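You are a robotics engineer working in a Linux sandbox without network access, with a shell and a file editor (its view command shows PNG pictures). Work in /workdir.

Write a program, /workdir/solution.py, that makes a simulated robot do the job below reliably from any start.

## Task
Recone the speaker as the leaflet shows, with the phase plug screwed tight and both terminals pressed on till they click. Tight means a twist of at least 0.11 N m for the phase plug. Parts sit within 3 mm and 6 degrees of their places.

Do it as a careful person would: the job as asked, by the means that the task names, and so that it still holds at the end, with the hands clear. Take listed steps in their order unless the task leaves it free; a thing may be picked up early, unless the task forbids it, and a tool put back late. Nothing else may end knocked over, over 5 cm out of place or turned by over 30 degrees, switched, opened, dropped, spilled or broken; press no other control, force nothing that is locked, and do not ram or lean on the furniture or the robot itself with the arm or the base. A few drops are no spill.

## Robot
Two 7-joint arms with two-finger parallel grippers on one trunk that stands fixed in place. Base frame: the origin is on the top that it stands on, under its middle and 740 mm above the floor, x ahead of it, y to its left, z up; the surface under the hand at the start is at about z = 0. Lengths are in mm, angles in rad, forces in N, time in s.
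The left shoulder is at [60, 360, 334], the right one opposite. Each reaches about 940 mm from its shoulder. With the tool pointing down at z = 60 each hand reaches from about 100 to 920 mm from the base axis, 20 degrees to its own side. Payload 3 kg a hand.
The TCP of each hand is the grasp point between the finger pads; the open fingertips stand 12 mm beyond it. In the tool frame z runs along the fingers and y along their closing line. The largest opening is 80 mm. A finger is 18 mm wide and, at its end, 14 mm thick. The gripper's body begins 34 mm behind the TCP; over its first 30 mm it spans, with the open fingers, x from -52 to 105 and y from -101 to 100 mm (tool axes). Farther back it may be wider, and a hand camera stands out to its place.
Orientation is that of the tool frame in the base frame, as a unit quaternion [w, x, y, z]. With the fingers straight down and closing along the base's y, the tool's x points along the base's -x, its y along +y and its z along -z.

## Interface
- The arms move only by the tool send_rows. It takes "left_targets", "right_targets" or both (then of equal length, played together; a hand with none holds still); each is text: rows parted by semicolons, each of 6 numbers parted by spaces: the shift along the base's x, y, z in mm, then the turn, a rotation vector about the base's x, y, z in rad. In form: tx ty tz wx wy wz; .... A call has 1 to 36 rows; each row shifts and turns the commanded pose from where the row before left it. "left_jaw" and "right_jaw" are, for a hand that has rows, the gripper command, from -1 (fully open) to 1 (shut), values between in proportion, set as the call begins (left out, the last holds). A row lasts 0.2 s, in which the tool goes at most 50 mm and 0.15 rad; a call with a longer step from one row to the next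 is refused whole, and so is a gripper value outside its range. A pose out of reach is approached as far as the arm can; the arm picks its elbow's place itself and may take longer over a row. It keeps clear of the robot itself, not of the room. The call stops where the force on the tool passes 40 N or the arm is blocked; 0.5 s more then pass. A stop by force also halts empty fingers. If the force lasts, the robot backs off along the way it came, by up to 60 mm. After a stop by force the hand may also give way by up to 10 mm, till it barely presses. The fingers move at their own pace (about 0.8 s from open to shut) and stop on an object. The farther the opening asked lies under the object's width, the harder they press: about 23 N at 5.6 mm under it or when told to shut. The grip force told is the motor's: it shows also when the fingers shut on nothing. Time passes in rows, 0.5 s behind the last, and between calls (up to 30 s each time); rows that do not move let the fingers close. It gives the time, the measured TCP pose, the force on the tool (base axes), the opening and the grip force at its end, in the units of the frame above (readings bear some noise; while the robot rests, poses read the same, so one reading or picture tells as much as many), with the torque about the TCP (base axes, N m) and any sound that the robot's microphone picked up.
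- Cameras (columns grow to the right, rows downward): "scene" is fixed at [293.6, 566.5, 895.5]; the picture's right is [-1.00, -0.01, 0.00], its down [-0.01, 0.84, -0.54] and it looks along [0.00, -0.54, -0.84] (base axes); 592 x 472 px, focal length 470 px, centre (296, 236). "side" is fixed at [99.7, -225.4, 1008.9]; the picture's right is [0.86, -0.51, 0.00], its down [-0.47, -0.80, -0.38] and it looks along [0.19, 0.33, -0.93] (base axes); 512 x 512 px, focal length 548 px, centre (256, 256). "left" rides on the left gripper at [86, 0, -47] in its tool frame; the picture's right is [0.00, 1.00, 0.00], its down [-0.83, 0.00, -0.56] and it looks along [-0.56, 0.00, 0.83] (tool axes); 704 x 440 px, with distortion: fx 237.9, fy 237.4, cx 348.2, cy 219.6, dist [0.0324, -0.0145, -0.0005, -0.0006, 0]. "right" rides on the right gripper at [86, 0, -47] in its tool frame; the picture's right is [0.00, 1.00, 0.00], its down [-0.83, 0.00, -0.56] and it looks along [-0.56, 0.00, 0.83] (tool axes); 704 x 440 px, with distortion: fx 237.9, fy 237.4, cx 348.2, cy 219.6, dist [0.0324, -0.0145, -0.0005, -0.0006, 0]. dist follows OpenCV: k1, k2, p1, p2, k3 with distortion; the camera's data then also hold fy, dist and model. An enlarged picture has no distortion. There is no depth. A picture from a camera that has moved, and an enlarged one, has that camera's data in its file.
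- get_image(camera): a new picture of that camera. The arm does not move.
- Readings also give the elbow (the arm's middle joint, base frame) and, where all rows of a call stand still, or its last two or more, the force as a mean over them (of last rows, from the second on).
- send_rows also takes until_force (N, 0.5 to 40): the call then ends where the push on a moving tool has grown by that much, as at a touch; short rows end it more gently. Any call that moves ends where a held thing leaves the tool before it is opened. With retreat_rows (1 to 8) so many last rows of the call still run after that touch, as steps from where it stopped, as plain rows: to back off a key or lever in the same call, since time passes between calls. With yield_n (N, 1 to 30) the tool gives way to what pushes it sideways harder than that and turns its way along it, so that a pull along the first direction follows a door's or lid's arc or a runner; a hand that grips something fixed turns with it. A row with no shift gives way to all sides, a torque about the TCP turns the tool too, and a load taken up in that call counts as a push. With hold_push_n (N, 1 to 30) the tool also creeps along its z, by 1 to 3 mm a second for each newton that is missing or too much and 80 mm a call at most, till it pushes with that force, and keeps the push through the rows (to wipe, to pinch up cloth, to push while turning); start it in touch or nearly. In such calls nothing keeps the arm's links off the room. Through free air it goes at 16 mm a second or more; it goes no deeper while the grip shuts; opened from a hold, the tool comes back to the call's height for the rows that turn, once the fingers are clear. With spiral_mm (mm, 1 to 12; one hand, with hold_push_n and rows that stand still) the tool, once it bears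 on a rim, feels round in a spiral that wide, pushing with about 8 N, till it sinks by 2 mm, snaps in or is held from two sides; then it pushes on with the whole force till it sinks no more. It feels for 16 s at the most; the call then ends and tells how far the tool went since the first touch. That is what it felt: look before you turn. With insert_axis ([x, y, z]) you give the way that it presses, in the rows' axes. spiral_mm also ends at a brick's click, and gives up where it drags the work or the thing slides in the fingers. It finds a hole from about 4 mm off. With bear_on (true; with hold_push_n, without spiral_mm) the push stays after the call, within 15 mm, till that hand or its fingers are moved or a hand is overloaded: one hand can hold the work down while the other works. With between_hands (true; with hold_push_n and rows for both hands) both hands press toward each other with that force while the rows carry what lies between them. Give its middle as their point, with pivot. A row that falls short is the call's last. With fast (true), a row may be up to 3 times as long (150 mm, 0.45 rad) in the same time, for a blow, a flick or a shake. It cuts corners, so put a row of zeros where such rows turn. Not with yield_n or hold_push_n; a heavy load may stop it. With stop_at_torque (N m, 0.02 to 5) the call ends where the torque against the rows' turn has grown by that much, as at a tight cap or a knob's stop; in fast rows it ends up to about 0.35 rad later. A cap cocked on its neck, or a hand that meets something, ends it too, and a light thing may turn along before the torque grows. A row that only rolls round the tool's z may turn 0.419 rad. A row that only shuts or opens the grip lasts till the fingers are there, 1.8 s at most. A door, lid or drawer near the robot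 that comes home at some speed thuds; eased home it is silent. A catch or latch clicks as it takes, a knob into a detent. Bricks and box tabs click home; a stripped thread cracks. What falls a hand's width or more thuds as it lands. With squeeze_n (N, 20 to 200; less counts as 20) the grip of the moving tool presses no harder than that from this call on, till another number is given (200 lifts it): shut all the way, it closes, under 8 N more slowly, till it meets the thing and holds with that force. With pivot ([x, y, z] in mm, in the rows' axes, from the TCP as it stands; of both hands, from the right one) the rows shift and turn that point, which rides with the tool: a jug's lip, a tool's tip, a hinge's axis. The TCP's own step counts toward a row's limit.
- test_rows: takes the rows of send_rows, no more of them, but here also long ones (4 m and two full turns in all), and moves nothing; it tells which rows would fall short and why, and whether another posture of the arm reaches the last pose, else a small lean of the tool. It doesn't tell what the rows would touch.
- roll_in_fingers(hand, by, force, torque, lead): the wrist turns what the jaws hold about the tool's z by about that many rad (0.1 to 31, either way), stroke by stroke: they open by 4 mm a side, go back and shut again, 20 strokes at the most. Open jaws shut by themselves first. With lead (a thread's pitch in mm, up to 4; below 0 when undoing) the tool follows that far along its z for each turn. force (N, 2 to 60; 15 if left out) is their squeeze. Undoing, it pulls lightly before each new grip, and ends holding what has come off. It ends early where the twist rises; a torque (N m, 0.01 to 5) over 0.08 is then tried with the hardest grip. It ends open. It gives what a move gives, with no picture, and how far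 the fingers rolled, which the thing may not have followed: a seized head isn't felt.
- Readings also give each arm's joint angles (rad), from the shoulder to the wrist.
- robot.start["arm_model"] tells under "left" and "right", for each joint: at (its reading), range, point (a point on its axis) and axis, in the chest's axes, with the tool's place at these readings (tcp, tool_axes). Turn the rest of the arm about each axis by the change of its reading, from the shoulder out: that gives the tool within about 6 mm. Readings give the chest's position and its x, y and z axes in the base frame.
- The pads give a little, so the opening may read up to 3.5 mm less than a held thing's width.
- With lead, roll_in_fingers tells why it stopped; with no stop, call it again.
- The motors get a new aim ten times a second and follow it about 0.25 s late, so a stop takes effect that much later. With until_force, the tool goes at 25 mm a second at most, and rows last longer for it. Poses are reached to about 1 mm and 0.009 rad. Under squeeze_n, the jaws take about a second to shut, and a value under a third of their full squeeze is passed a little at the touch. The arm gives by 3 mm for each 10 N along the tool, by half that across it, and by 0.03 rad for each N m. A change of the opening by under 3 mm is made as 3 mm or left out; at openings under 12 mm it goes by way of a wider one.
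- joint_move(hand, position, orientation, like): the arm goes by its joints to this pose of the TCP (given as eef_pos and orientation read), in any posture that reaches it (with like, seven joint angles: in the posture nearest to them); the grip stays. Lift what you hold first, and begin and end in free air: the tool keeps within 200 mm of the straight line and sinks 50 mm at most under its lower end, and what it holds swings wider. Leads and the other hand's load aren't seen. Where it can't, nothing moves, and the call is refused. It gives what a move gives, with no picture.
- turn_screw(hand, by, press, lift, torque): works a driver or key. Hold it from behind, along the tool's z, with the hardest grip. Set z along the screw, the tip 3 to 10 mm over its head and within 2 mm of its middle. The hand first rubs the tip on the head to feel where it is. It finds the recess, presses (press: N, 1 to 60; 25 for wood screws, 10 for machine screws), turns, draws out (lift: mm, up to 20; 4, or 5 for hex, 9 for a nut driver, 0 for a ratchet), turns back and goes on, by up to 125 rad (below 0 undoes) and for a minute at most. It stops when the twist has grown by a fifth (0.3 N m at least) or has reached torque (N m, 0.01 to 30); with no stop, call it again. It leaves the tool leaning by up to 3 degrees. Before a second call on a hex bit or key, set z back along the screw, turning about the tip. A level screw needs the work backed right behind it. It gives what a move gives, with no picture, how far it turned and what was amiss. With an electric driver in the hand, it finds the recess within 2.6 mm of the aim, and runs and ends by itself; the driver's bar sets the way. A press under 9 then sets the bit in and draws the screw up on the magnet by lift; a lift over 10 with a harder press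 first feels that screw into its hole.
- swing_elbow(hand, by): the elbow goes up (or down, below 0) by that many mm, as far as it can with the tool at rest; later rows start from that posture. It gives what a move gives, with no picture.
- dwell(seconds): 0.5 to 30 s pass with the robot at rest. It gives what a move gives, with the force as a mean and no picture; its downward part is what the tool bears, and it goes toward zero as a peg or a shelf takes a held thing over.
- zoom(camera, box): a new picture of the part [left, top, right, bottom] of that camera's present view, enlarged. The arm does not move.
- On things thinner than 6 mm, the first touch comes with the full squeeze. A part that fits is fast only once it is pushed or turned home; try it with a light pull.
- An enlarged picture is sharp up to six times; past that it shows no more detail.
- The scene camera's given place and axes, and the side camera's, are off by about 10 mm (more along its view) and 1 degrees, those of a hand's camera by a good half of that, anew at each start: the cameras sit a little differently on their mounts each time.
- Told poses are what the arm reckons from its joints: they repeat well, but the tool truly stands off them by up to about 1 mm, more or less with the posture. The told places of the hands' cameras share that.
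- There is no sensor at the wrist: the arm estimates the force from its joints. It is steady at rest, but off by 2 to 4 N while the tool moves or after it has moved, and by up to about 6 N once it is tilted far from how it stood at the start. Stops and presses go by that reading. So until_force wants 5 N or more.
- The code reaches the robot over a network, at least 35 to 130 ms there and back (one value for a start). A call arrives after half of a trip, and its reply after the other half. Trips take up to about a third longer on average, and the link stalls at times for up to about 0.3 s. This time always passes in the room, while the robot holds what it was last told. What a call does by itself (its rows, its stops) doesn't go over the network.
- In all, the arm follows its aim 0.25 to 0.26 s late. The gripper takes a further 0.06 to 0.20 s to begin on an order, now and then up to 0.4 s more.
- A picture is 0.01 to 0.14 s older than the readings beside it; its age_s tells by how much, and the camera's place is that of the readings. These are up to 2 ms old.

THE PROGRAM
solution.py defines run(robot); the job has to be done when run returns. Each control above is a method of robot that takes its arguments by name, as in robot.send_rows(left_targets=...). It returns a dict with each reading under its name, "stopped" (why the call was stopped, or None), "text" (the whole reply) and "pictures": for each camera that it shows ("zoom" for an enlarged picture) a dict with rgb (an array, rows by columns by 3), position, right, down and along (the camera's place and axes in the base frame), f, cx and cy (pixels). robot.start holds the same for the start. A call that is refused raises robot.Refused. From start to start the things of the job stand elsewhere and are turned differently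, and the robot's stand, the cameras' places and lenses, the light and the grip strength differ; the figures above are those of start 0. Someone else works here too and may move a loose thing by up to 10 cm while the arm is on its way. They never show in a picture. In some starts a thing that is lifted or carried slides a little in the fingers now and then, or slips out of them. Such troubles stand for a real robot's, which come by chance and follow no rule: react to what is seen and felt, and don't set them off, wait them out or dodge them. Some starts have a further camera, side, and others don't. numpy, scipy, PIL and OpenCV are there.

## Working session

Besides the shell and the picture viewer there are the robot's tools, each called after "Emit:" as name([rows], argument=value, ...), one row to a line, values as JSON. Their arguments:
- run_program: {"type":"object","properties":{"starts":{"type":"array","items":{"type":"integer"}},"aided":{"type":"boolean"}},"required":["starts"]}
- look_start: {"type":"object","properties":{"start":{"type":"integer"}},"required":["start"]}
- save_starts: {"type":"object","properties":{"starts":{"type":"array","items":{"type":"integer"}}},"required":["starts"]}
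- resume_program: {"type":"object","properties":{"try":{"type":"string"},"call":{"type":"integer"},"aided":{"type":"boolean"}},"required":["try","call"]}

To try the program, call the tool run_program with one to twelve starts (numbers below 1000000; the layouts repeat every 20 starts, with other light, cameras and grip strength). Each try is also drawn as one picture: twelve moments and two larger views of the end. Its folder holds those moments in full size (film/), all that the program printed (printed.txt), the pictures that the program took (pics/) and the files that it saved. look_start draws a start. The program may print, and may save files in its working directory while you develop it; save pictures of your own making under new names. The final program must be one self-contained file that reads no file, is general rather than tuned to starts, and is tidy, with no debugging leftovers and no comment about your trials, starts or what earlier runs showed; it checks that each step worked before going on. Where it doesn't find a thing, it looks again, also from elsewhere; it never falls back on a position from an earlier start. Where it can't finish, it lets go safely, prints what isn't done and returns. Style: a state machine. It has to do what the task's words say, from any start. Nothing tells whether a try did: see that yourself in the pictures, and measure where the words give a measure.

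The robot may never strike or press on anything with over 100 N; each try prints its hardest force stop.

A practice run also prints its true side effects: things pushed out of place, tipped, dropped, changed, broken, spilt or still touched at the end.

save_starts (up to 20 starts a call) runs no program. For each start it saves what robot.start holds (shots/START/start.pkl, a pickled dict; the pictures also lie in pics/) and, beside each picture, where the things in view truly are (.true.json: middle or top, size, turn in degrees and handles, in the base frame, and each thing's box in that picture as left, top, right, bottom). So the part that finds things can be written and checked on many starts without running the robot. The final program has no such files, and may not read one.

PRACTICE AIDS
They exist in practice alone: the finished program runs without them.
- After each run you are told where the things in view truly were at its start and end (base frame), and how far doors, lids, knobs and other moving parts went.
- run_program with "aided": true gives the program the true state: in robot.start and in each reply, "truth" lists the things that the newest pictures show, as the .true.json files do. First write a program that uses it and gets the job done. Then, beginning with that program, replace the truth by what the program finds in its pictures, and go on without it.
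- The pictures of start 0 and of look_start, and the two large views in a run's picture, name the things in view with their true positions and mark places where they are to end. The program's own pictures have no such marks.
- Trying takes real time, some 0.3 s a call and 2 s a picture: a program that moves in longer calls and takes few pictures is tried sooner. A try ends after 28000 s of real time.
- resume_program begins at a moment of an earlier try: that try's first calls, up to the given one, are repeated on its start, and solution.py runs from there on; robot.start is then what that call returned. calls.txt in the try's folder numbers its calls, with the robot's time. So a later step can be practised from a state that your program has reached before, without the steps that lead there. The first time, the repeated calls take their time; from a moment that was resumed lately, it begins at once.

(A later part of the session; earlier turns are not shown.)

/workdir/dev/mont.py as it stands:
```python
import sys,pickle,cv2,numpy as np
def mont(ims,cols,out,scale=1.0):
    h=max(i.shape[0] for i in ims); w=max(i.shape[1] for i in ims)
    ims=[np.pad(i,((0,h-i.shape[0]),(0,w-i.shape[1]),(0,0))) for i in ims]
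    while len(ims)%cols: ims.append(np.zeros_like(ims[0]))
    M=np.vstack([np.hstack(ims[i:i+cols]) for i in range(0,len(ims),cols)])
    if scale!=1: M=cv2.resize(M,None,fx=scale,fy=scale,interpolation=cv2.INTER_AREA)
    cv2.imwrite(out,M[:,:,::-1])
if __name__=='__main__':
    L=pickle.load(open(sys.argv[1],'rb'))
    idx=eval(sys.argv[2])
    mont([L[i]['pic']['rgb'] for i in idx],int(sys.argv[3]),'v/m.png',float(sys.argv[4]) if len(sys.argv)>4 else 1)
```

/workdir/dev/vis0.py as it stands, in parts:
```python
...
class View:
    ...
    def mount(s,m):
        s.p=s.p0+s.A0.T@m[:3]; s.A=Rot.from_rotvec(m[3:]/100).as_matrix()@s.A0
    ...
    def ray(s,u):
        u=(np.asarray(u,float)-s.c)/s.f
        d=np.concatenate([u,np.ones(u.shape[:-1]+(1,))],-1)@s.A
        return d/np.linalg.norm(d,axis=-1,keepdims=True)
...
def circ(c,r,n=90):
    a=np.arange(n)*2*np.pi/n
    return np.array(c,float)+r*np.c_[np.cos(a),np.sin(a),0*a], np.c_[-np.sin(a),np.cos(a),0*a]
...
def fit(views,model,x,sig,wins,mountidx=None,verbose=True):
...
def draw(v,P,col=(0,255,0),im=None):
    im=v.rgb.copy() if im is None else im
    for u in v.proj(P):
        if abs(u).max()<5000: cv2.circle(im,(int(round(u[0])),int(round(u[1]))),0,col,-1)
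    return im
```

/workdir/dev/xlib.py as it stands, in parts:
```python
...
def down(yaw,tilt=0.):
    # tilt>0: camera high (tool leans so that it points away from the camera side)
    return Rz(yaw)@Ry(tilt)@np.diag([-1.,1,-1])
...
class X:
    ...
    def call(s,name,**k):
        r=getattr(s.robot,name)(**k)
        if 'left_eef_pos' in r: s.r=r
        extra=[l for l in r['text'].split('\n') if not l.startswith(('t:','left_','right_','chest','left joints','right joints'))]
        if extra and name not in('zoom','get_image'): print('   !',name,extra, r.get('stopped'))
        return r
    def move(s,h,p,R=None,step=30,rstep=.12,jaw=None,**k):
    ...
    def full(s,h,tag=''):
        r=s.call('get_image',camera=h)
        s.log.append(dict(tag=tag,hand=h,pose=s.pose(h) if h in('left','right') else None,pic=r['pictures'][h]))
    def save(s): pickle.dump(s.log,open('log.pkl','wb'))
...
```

View /workdir/v/m.png

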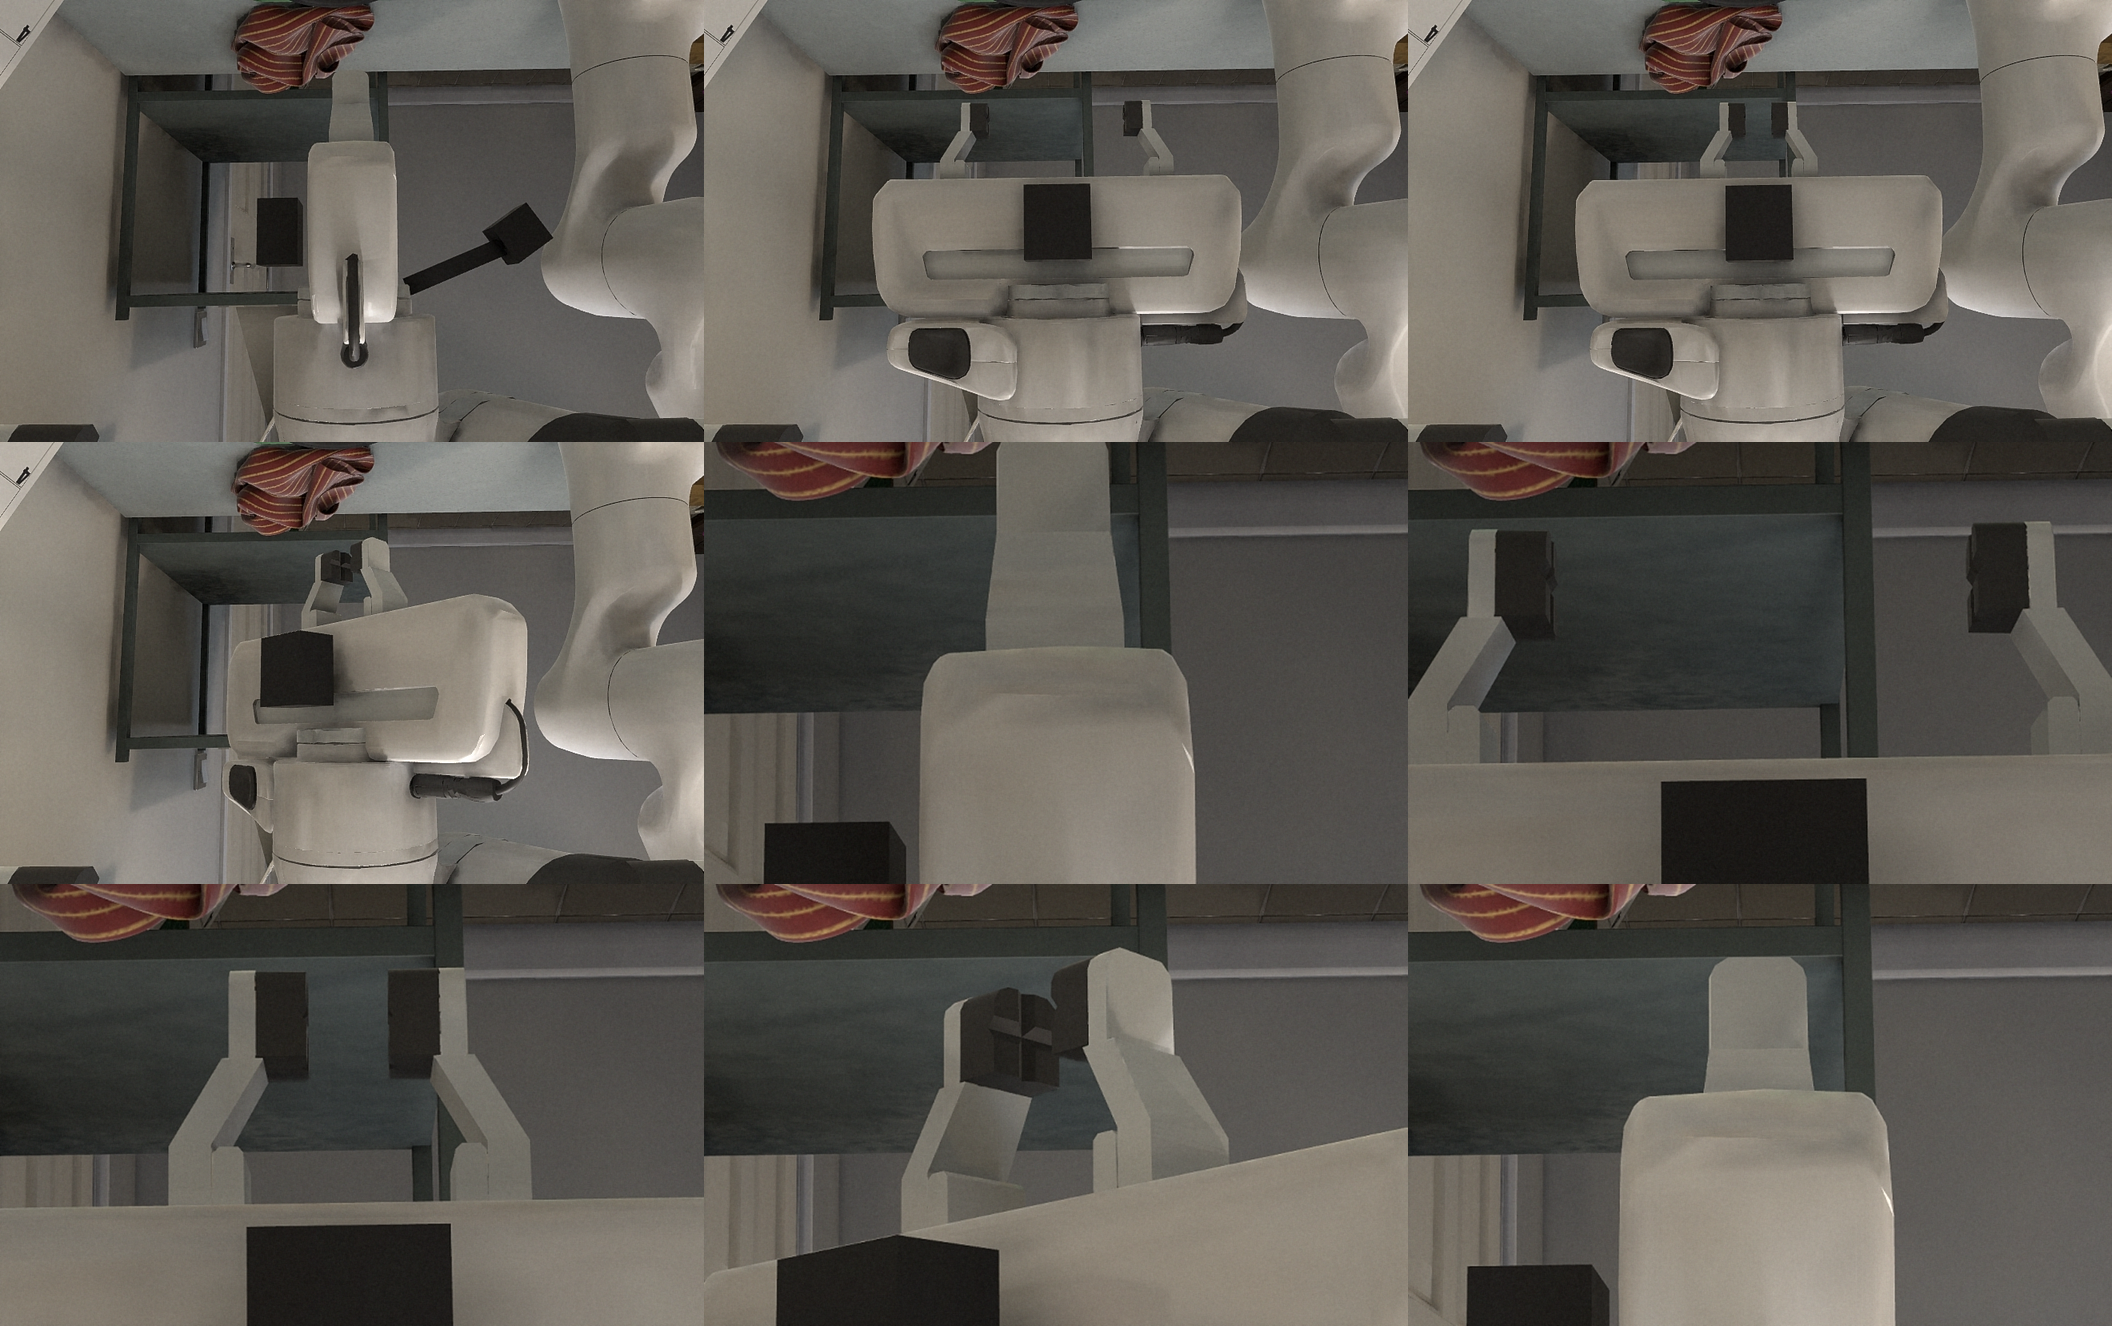

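```bash
cd /workdir && cat > dev/g2.py <<'E'
import sys; sys.path.insert(0,'dev')
from vis0 import *; from mont import mont
L=pickle.load(open('runs/004_start1/log.pkl','rb'))
V=[View(l['pic']) for l in L]
cs=[[91.5,85.5],[74.35,77.83],[49.64,43.29],[40.43,43.26],[40.49,33.24],[20.14,33.21],[12.67,49.33],[14.5,47.25]]
def model(x,v):
    PT=[circ([x[6],x[7],x[9+2*i]],x[8+2*i],int(40+2*cs[i][0])) for i in range(len(cs))]
    return np.vstack([a for a,b in PT]),np.vstack([b for a,b in PT])
VV=[v for v,l in zip(V,L) if l['tag'] in('Rbasket',)]
x=fit(VV,model,np.r_[np.zeros(6),357,65,np.ravel(cs)],[5,5,5,1,1,1,2,2]+[.001]*(2*len(cs)),[25,20,15,10,8,6,4,3,2,2],0)
print(x[:8])
VV=[v for v,l in zip(V,L) if l['tag'] in('Rbasket','Rpole')]
x=fit(VV,model,x,[5,5,5,1,1,1,2,2]+[3]*(2*len(cs)),[4,3,2,2,2],0)
print(x[:8],x[8:].reshape(-1,2))
mR=x[:6]; np.save('/tmp/mR.npy',mR)
for v in V: v.mount(mR)
# board
def mb(y,v):
    PT=[circ([y[0],y[1],y[4]],y[5],60),circ([y[2],y[3],y[4]],y[5],60),circ([y[0],y[1],y[4]],y[6],20),circ([y[2],y[3],y[4]],y[6],20)]
    return np.vstack([a for a,b in PT]),np.vstack([b for a,b in PT])
y=fit([v for v,l in zip(V,L) if l['tag']=='Rboard'],mb,[245,85,245,45,33,12,4],[3]*7,[15,10,6,4,3,2]);print('board',y)
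def onplane(i,u,ax):
    v=V[i]; p,R=L[i]['other']; d=v.ray(u); n=R[:,ax[0]]
    P=v.p+d*((p+n*ax[1]-v.p)@n/(d@n)); return R.T@(P-p)
for nm,u,yy in (('cam',(527,203),-13),('cam',(552,238),-13),('cam',(517,264),-13),('cam',(483,230),13),('box',(258,198),-18),('box',(258,264),-18),('box',(297,198),-18),('body',(311,146),-100),('body',(394,146),-100),('body',(307,175),-100),('body',(397,175),-100),('link7',(274,316),0),('link7',(437,316),0)):
    print(nm,onplane(35,u,(1,yy)))
for nm,u,xx in (('box',(320,184),-52),('box',(386,184),-52),('body',(170,195),-10),('body',(537,195),-10),('body',(190,177),-15),('pilot',(185,345),-40)):
    print(nm,onplane(37,u,(0,xx)))
for u in ((229,87),(256,88),(306,88),(388,86),(464,85),(229,172),(169,258),(169,320),(306,192)): print('finger',onplane(40,u,(0,-9)),L[40]['other'][0])
for u in ((312,73),(388,73),(300,88),(400,88),(300,165),(403,165)): print('tip',onplane(44,u,(1,-14)))
mont([draw(V[i],mb(y,0)[0]) for i in (2,8,11)]+[V[i].rgb for i in (21,22,23,25,26,27,29,30,31,32,33,34)],3,'v/m.png',.85)
E
python3 dev/g2.py
```

```text
n 6266 inl 0.8285987871050112 med 0.3762424541156403
[  0.87  -2.04   7.98  -0.56   0.4   -1.63 357.91  65.7 ]
n 10147 inl 0.8797674189415591 med 0.259434817508277
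[  0.82  -2.03  10.05  -0.52   0.39  -1.64 357.94  65.68] [[90.9  85.19]
 [73.89 76.76]
 [49.   43.55]
 [39.92 43.55]
 [39.95 33.6 ]
 [19.92 33.61]
 [12.51 49.57]
 [14.31 47.44]]
n 582 inl 0.6907216494845361 med 0.27952481869225004
board [247.1   86.65 246.74  46.7   34.21  11.44   3.98]
cam [ 94.4 -13.  -50.9]
cam [106.41 -13.   -70.25]
cam [ 86.58 -13.   -83.71]
cam [ 75.39  13.   -62.67]
box [-51.56 -18.   -45.52]
box [-51.29 -18.   -80.8 ]
box [-30.53 -18.   -46.01]
body [ -15.99 -100.    -38.3 ]
body [  16.85 -100.    -39.09]
body [ -17.67 -100.    -49.97]
body [  17.63 -100.    -50.8 ]
link7 [ -45.46   -0.   -108.69]
link7 [  44.28   -0.   -110.65]
box [-52.    16.44 -45.2 ]
box [-52.   -15.09 -45.94]
body [-10.   102.38 -41.62]
body [ -10.   -100.36  -46.34]
body [-15.    90.07 -32.74]
pilot [ -40.     82.42 -119.44]
finger [-9.   22.33 10.56] [350.8 120.6 259.6]
finger [-9.   17.3  10.24] [350.8 120.6 259.6]
finger [-9.  8. 10.] [350.8 120.6 259.6]
finger [-9.   -7.26 10.  ] [350.8 120.6 259.6]
finger [ -9.   -21.39   9.84] [350.8 120.6 259.6]
finger [-9.   22.48 -5.78] [350.8 120.6 259.6]
finger [ -9.    33.61 -21.76] [350.8 120.6 259.6]
finger [ -9.    33.65 -33.3 ] [350.8 120.6 259.6]
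finger [-9.    8.33 -9.93] [350.8 120.6 259.6]
tip [ -7.45 -14.    11.27]
tip [  6.45 -14.    10.93]
tip [ -9.68 -14.     8.46]
tip [  8.57 -14.     8.02]
tip [ -9.88 -14.    -6.09]
tip [  8.77 -14.    -6.53]
```

View /workdir/v/m.png

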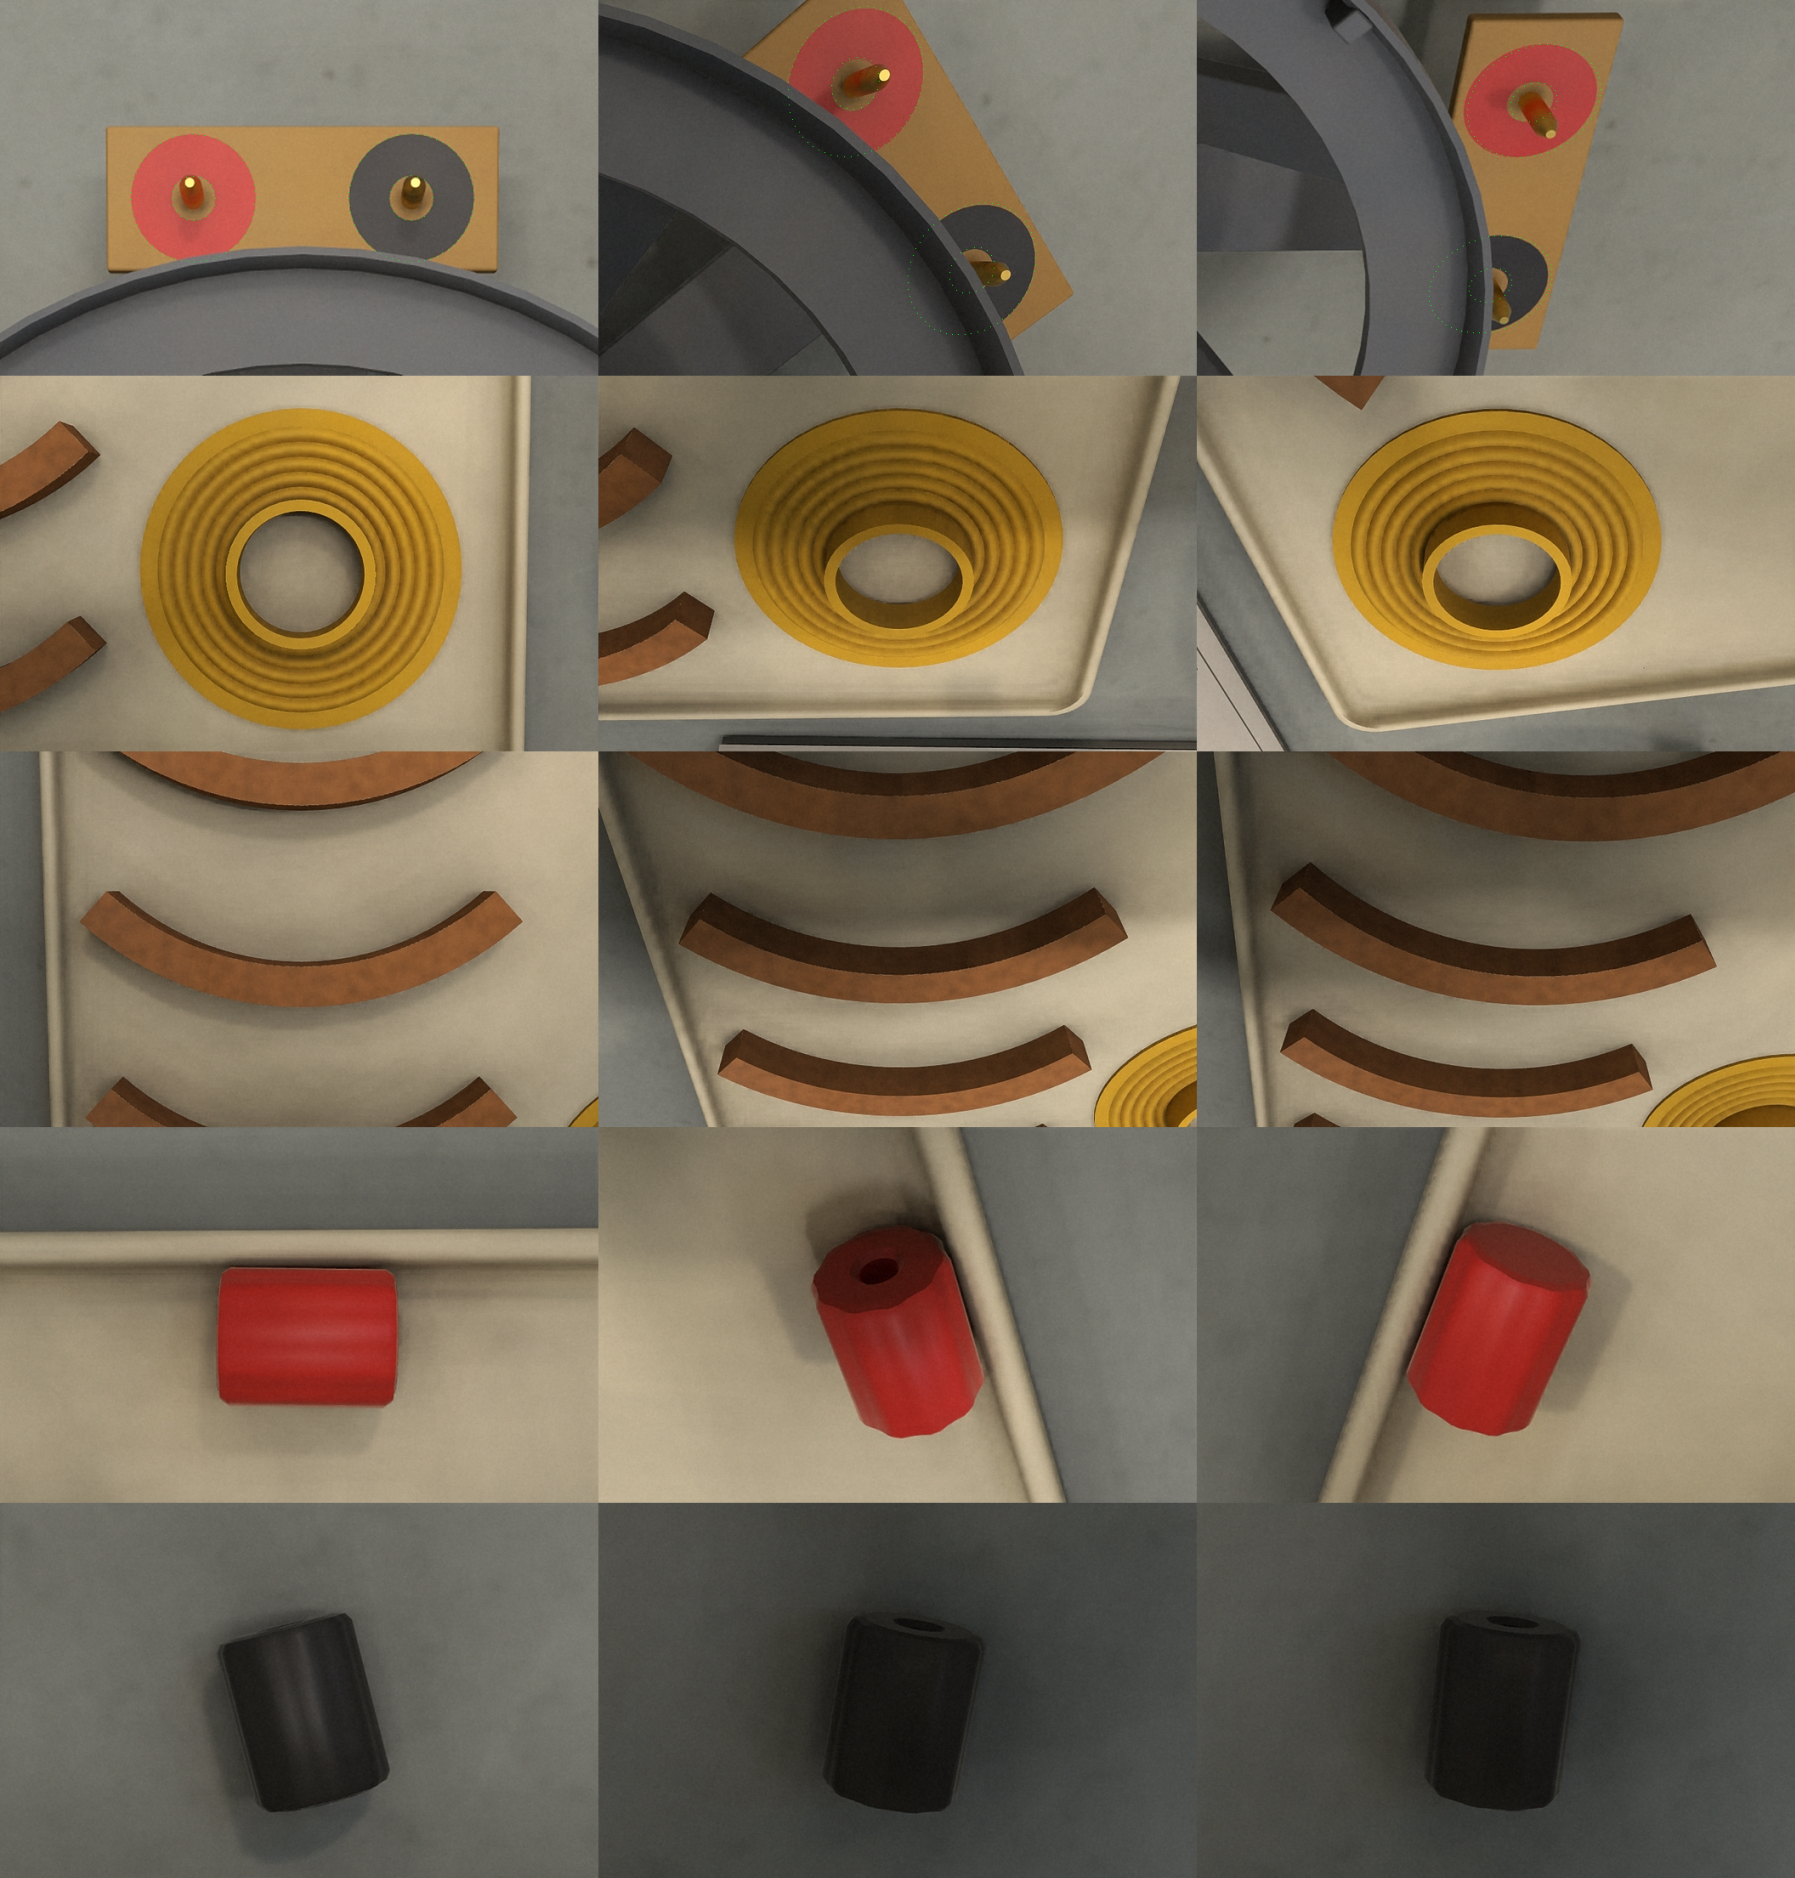

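```bash
cd /workdir && cat > dev/g3.py <<'E'
import sys; sys.path.insert(0,'dev')
from vis0 import *; from mont import mont
L=pickle.load(open('runs/004_start1/log.pkl','rb'))
V=[View(l['pic']) for l in L]
L1=pickle.load(open('runs/003_start1/log.pkl','rb'))
cs=[[91,85.5],[74,77],[49,43.6],[40,43.6],[40,33.6],[20,33.6],[12.5,49.6],[14.3,47.5]]
def rings(cs):
    def model(x,v):
        PT=[circ([x[6],x[7],x[9+2*i]],x[8+2*i],int(40+2*cs[i][0])) for i in range(len(cs))]
        return np.vstack([a for a,b in PT]),np.vstack([b for a,b in PT])
    return model
x=fit([View(l['pic']) for l in L1 if l['tag'] in('basket','pole')],rings(cs),np.r_[np.load('/tmp/m1.npy'),np.ravel(cs)],[5,5,5,1,1,1,2,2]+[.001]*16,[6,4,3,2,2],0)
mL=x[:6]; mR=np.load('/tmp/mR.npy'); print(mL,x[6:8]); np.save('/tmp/mL.npy',mL)
for v,l in zip(V,L): v.mount(mL if l['hand']=='left' else mR)
out=[]
def go(tag,c,cs,wins=[12,8,6,4,3,2],show=()):
    idx=[i for i,l in enumerate(L) if l['tag']==tag]
    x=fit([V[i] for i in idx],rings(cs),np.r_[np.zeros(6),c,np.ravel(cs)],[1]*6+[2,2]+[2]*(2*len(cs)),wins)
    print(tag,x[6:8],x[8:].reshape(-1,2).tolist().__repr__()[:0],x[8:].reshape(-1,2))
    for k in show: out.append(draw(V[idx[k]],rings(cs)(x,0)[0]))
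go('spider',[414,-124],[[46,6],[20.5,17],[17.5,17]],show=(1,))
go('cone',[367,328],[[84.5,29],[67,30],[25,34],[23.5,34]],show=(0,1,2,3))
go('coil',[260,228],[[16.5,55],[15,55]],show=(0,1))
out+= [V[55].rgb,V[56].rgb]
def mg(x,v):
    a=np.linspace(-x[5],x[5],60)+x[2]; e=np.c_[np.cos(a),np.sin(a),0*a]; t=np.c_[-np.sin(a),np.cos(a),0*a]
    c=np.array([x[0],x[1],x[6]]); s=np.linspace(x[3]+1,x[4]-1,8)[:,None]
    return np.vstack([c+x[3]*e,c+x[4]*e,c+s*e[0],c+s*e[-1]]),np.vstack([t,t,np.tile(e[0],(8,1)),np.tile(e[-1],(8,1))])
print('gasket',fit([V[i] for i in (25,26,27,28)],mg,[334+15.5-88,-240,0,76.5,88,.74,17],[3,3,.1,3,3,.1,1],[10,8,6,4,3,2]))
mont(out,3,'v/m.png',.9)
E
python3 dev/g3.py
```

```text
n 10816 inl 0.8623335798816568 med 0.38567969806376534
[ 4.05 -0.65 10.19 -1.09  1.21 -1.25] [357.39  65.1 ]
n 1134 inl 0.7619047619047619 med 0.436690283793083
spider [ 414.37 -123.04]  [[45.93  6.08]
 [20.35 16.44]
 [17.27 16.51]]
n 2239 inl 0.7780259044216168 med 0.4115061662842508
cone [367.09 328.57]  [[84.51 30.04]
 [66.06 30.64]
 [23.43 32.84]
 [23.43 32.84]]
n 517 inl 0.7388781431334622 med 0.46781420925999306
coil [260.09 228.95]  [[16.73 54.91]
 [14.93 54.97]]
n 464 inl 0.8556034482758621 med 0.3219835197376209
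gasket [ 262.59 -237.65   -0.01   76.99   88.08    0.75   16.63]
```

View /workdir/v/m.png

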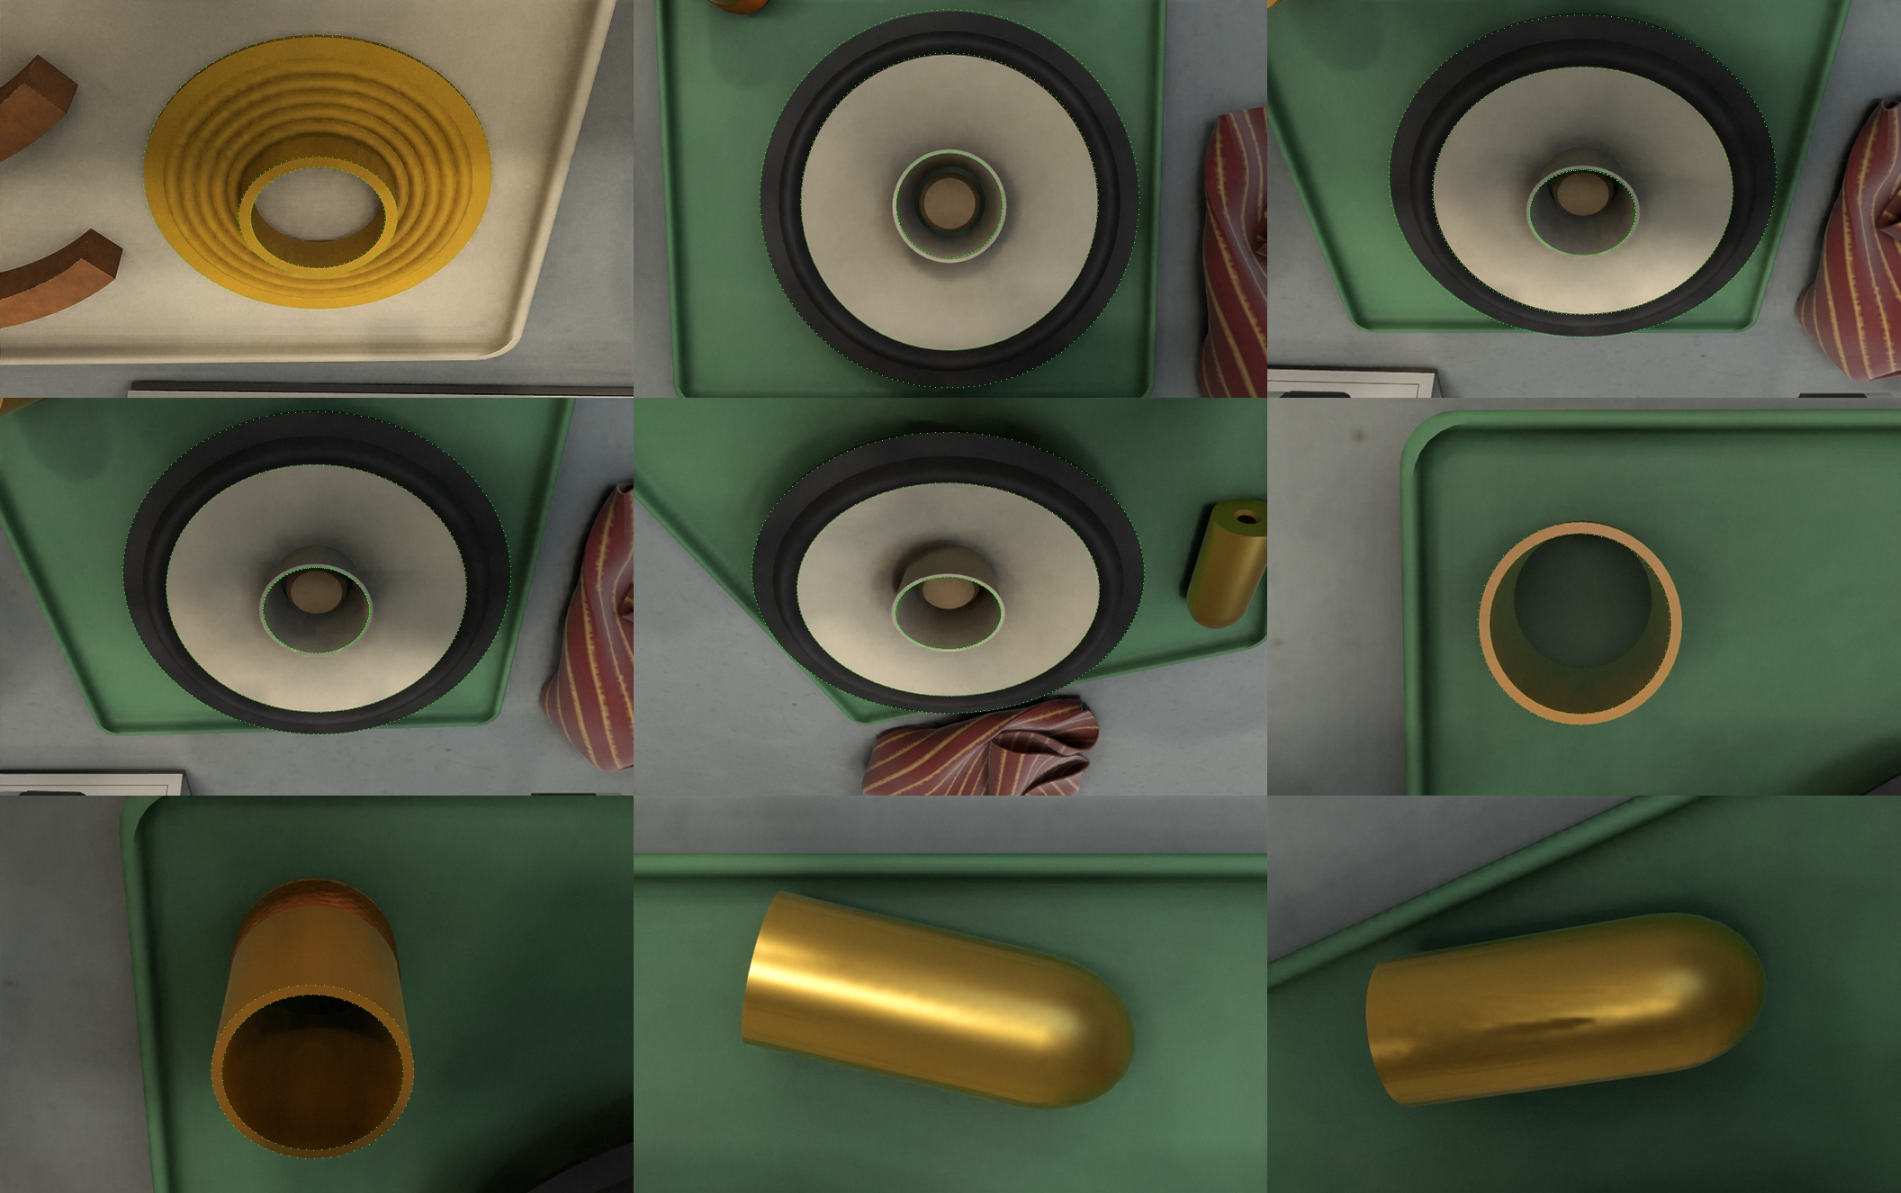

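```bash
cd /workdir && cat > dev/e3.py <<'E'
def run(robot):
    x=X(robot); D=math.radians
    x.move('right',[470,-280,300],down(0))
    x.move('left',[450,330,330],down(0))
    x.move('left',[430,100,380],down(D(-90),D(70)))
    x.full('left','room')
    x.move('left',[430,100,450],down(D(-90),D(95)))
    x.full('left','room')
    x.move('left',[400,130,330],down(D(-140),D(45)))
    x.full('left','room')
    x.move('left',[400,330,300],down(0))
    x.move('right',[400,-100,300],down(D(130),D(45)))
    x.full('right','room')
    x.move('right',[400,-100,150],down(D(0),D(0)))
    T=np.array([400,-100,120.])
    for i in range(5): x.move('right',T,down(0))
    for i in range(4):
        r=x.call('send_rows',right_targets='0.3 0 0 0 0 0'); print(r['right_eef_pos'],r['right_orientation'])
    for i in range(3):
        r=x.call('send_rows',right_targets='0 0 0 0 0 0'); print(r['right_eef_pos'],r['right_orientation'])
    for i in range(4):
        r=x.call('send_rows',right_targets='0 -0.3 0 0 0 0;0 0 0 0 0 0'); print(r['right_eef_pos'],r['right_orientation'])
    for i in range(3):
        r=x.call('dwell',seconds=1); print(r['right_eef_pos'],r['right_orientation'],r['right_force'])
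    print(robot.test_rows(right_targets='-200 -150 -100 0 0 0')['text'])
    print(robot.test_rows(right_targets='-200 -150 -100 0 0 0'))
    print(robot.test_rows(right_targets='0 50 0 0 0 0;0 50 0 0 0 0'))
    print(robot.test_rows(right_targets='-300 100 -50 0 0 0'))
    print(robot.test_rows(right_targets='-360 -40 -105 0 0 0'))
    x.save()
E
cat dev/xlib.py dev/e3.py > solution.py
```

```text
(no output)
```

Emit:
run_program(starts=[1], aided=true)

```text
start 1: the program ran to its end; ended at 42 s after 36 calls; force stops 0; side effects: none; picture: runs/005_start1/film.png
truly, at the start (base frame, mm): voice coil middle [260.0, 228.0, 30.0], turned -90.0 degrees; yellow spider middle [414.0, -124.0, 11.0], turned -90.0 degrees; paper cone middle [367.0, 328.0, 20.0], turned -90.0 degrees; cork gasket middle [442.0, -240.0, 11.0], turned -90.0 degrees; cork gasket middle [388.0, -240.0, 11.0], turned -90.0 degrees; cork gasket middle [334.0, -240.0, 11.0], turned -90.0 degrees; cork gasket middle [280.0, -240.0, 11.0], turned -90.0 degrees; phase plug middle [246.0, 360.0, 18.0], turned 75.0 degrees; red terminal middle [241.0, -145.0, 13.0], turned 179.0 degrees; black terminal middle [169.0, -210.0, 8.0], turned 104.0 degrees; recone leaflet middle [607.0, 15.0, 133.0], turned -92.0 degrees; cream parts tray middle [354.0, -186.0, 7.0], turned -90.0 degrees; green parts tray middle [345.0, 310.0, 9.0], turned -90.0 degrees; speaker basket middle [340.0, 65.0, 43.0], turned -90.0 degrees; red grille cloth middle [436.0, 557.0, 21.0], its own corners [[453.0, 646.0, 1.0], [517.0, 549.0, 1.0], [337.0, 503.0, 1.0], [368.0, 551.0, 37.0]], 23% lying open
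truly, at the end (base frame, mm): voice coil middle [260.0, 228.0, 30.0], turned -90.0 degrees; yellow spider middle [414.0, -124.0, 11.0], turned -90.0 degrees; paper cone middle [367.0, 328.0, 20.0], turned -90.0 degrees; cork gasket middle [442.0, -240.0, 11.0], turned -90.0 degrees; cork gasket middle [388.0, -240.0, 11.0], turned -90.0 degrees; cork gasket middle [334.0, -240.0, 11.0], turned -90.0 degrees; cork gasket middle [280.0, -240.0, 11.0], turned -90.0 degrees; phase plug middle [246.0, 360.0, 18.0], turned 75.0 degrees; red terminal middle [241.0, -145.0, 13.0], turned 179.0 degrees; black terminal middle [169.0, -210.0, 8.0], turned 104.0 degrees; cream parts tray middle [354.0, -186.0, 7.0], turned -90.0 degrees; speaker basket middle [340.0, 65.0, 43.0], turned -90.0 degrees; recone leaflet middle [607.0, 15.0, 133.0], turned -92.0 degrees; green parts tray middle [345.0, 310.0, 9.0], turned -90.0 degrees; red grille cloth middle [436.0, 557.0, 21.0], its own corners [[453.0, 646.0, 1.0], [517.0, 549.0, 1.0], [337.0, 503.0, 1.0], [368.0, 551.0, 37.0]], 23% lying open
wn_corners': [[453.0, 646.0, 1.0], [517.0, 549.0, 1.0], [337.0, 503.0, 1.0], [368.0, 551.0, 37.0]], 'lies_open': 0.23}], 'pictures': {}}
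{'stopped': None, 'text': 'every row is in reach', 'every row is in reach': '', 'truth': [{'name': 'voice coil', 'centre': [260.0, 228.0, 30.0], 'size': [33.0, 33.0, 50.0], 'yaw': -90.0, 'tilt': 0, 'foot_top_z': [5.0, 55.0]}, {'name': 'yellow spider', 'centre': [414.0, -124.0, 11.0], 'size': [92.0, 92.0, 12.0], 'yaw': -90.0, 'tilt': 0, 'foot_top_z': [5.0, 17.0]}, {'name': 'paper cone', 'centre': [367.0, 328.0, 20.0], 'size': [169.0, 169.0, 29.0], 'yaw': -90.0, 'tilt': 0, 'foot_top_z': [5.0, 34.0]}, {'name': 'cork gasket', 'centre': [442.0, -240.0, 11.0], 'size': [119.0, 31.0, 12.0], 'yaw': -90.0, 'tilt': 0, 'foot_top_z': [5.0, 17.0]}, {'name': 'cork gasket', 'centre': [388.0, -240.0, 11.0], 'size': [119.0, 31.0, 12.0], 'yaw': -90.0, 'tilt': 0, 'foot_top_z': [5.0, 17.0]}, {'name': 'cork gasket', 'centre': [334.0, -240.0, 11.0], 'size': [119.0, 31.0, 12.0], 'yaw': -90.0, 'tilt': 0, 'foot_top_z': [5.0, 17.0]}, {'name': 'cork gasket', 'centre': [280.0, -240.0, 11.0], 'size': [119.0, 31.0, 12.0], 'yaw': -90.0, 'tilt': 0, 'foot_top_z': [5.0, 17.0]}, {'name': 'phase plug', 'centre': [246.0, 360.0, 18.0], 'size': [26.0, 26.0, 63.0], 'yaw': 75.0, 'tilt': 90, 'foot_top_z': [5.0, 31.0]}, {'name': 'red terminal', 'centre': [241.0, -145.0, 13.0], 'size': [16.0, 15.0, 20.0], 'yaw': 179.0, 'tilt': 90, 'foot_top_z': [5.0, 21.0]}, {'name': 'black terminal', 'centre': [169.0, -210.0, 8.0], 'size': [16.0, 15.0, 20.0], 'yaw': 104.0, 'tilt': 90, 'foot_top_z': [0.0, 15.0]}, {'name': 'cream parts tray', 'centre': [354.0, -186.0, 7.0], 'size': [250.0, 250.0, 13.0], 'yaw': -90.0, 'tilt': 0, 'foot_top_z': [0.0, 13.0]}, {'name': 'speaker basket', 'centre': [340.0, 65.0, 43.0], 'size': [182.0, 215.0, 86.0], 'yaw': -90.0, 'tilt': 0, 'foot_top_z': [0.0, 86.0]}, {'name': 'recone leaflet', 'centre': [607.0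, 15.0, 133.0], 'size': [420.0, 193.0, 265.0], 'yaw': -92.0, 'tilt': 0, 'foot_top_z': [0.0, 265.0]}, {'name': 'green parts tray', 'centre': [345.0, 310.0, 9.0], 'size': [240.0, 250.0, 17.0], 'yaw': -90.0, 'tilt': 0, 'foot_top_z': [0.0, 17.0]}, {'name': 'red grille cloth', 'centre': [436.0, 557.0, 21.0], 'corners': [[325.0, 457.0, 15.0], [468.0, 460.0, 5.0], [525.0, 643.0, 1.0], [378.0, 623.0, 11.0]], 'top_z': 67.0, 'own_corners': [[453.0, 646.0, 1.0], [517.0, 549.0, 1.0], [337.0, 503.0, 1.0], [368.0, 551.0, 37.0]], 'lies_open': 0.23}], 'pictures': {}}
```

```bash
cd /workdir && cut -c1-330 runs/005_start1/printed.txt | sed "s/'truth.*//"; python3 dev/mont.py runs/005_start1/log.pkl "[0,1,2,3]" 2
```

```text
move right [ 470. -280.  300.] err [-0.5 -0.1 -0.5] [2. 2. 0.] F [-0.1, 2.7, 0.5] op 79.9 0.0 t 1.2
move left [450. 330. 330.] err [-0.4  0.6  0.4] [ 0. -2.  2.] F [0.1, -0.2, 0.0] op 79.9 0.0 t 3.3
move left [430. 100. 380.] err [ 0.7 -0.7  0.1] [1.34 2.32 1.62] F [-0.3, 0.0, 2.3] op 79.9 0.1 t 7.1
   ! send_rows ['left hand out of reach, approached as far as the arm can: row 4 (row 4: the arm would meet the other arm; short by 9.0 mm and 0.052 rad)'] None
move left [430. 100. 450.] err [ 0.1  0.4 -8.6] [-57.27   0.09  -2.  ] F [-0.6, 0.8, 2.7] op 79.9 0.1 t 10.2
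   ! send_rows ['left hand out of reach, approached as far as the arm can: row 1 (row 1: the arm would meet the other arm; short by 12.0 mm and 0.122 rad)'] None
move left [400. 130. 330.] err [ 30.  -29.5 111.2] [ 762.18 -356.94  821.87] F [-1.0, 1.1, 3.0] op 79.9 0.0 t 11.1
move left [400. 330. 300.] err [-1.   1.4  0.6] [-2. -2.  6.] F [-0.5, -0.2, 1.5] op 79.9 0.0 t 15.2
move right [ 400. -100.  300.] err [-0.1  0.7 -0.4] [-4.12 -3.97  9.51] F [0.7, 1.8, -1.2] op 79.9 0.0 t 19.8
move right [ 400. -100.  150.] err [ 0.3 -0.1 -0.2] [ 4. -6. -6.] F [-0.5, 1.4, -0.2] op 79.9 0.1 t 24.4
move right [ 400. -100.  120.] err [-0.4  0.2 -0.2] [2. 4. 4.] F [-0.7, 2.5, 0.2] op 79.9 0.1 t 25.1
move right [ 400. -100.  120.] err [-0.6  0.2 -0.1] [ 4. -8. -4.] F [0.2, 1.0, 0.1] op 79.9 0.1 t 25.9
move right [ 400. -100.  120.] err [ 0.4  0.4 -0.1] [-6.  2.  6.] F [1.5, 1.7, -1.7] op 79.9 0.2 t 26.6
move right [ 400. -100.  120.] err [ 0.4 -0.3  0.7] [ 2.  2. -4.] F [-0.7, 1.5, 1.8] op 79.9 0.0 t 27.4
move right [ 400. -100.  120.] err [-0.4 -0.4 -0.5] [ 2.  2. -4.] F [1.0, 1.3, 1.0] op 79.9 0.1 t 28.1
[400.4, -100.3, 119.7] [-0.001, 0.002, 1.0, 0.001]
[400.2, -100.2, 119.9] [-0.001, 0.002, 1.0, 0.001]
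[400.2, -100.2, 119.9] [-0.001, 0.002, 1.0, 0.001]
[401.4, -100.2, 119.6] [-0.001, 0.002, 1.0, 0.001]
[401.4, -100.2, 119.6] [-0.001, 0.002, 1.0, 0.001]
[401.4, -100.2, 119.6] [-0.001, 0.002, 1.0, 0.001]
[401.4, -100.2, 119.6] [-0.001, 0.002, 1.0, 0.001]
[401.4, -100.2, 119.6] [-0.001, 0.002, 1.0, 0.001]
[401.1, -101.1, 119.8] [-0.001, 0.002, 1.0, 0.001]
[401.1, -101.1, 119.8] [-0.001, 0.002, 1.0, 0.001]
[401.1, -101.1, 119.8] [-0.001, 0.002, 1.0, 0.001]
[401.1, -101.1, 119.8] [-0.001, 0.002, 1.0, 0.001] [0.3, 0.8, -1.1]
[401.1, -101.1, 119.8] [-0.001, 0.002, 1.0, 0.001] [0.3, 0.5, -1.1]
[401.1, -101.1, 119.8] [-0.001, 0.002, 1.0, 0.001] [0.2, 0.7, -1.4]
right hand would fall short: row 1 (row 1: the arm would meet the robot's body; short by 6.0 mm and 0.0 rad; no clear posture reaches the last pose from here; it does with the tool turned by [-0.262, 0.0, 0.0] rad about the base axes)
{'stopped': None, 'text': "right hand would fall short: row 1 (row 1: the arm would meet the robot's body; short by 6.0 mm and 0.0 rad; no clear posture reaches the last pose from here; it does with the tool turned by [-0.262, 0.0, 0.0] rad about the base axes)", 'right hand would fall short': "row 1 (row 1: the arm would meet t
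{'stopped': None, 'text': 'every row is in reach', 'every row is in reach': '', 
{'stopped': None, 'text': "right hand would fall short: row 1 (row 1: the arm would meet the robot's body; short by 20.0 mm and 0.0 rad; no clear posture reaches the last pose from here; it does with the tool turned by [-0.192, 0.192, 0.0] rad about the base axes)", 'right hand would fall short': "row 1 (row 1: the arm would mee
{'stopped': None, 'text': 'every row is in reach', 'every row is in reach': '', 
```

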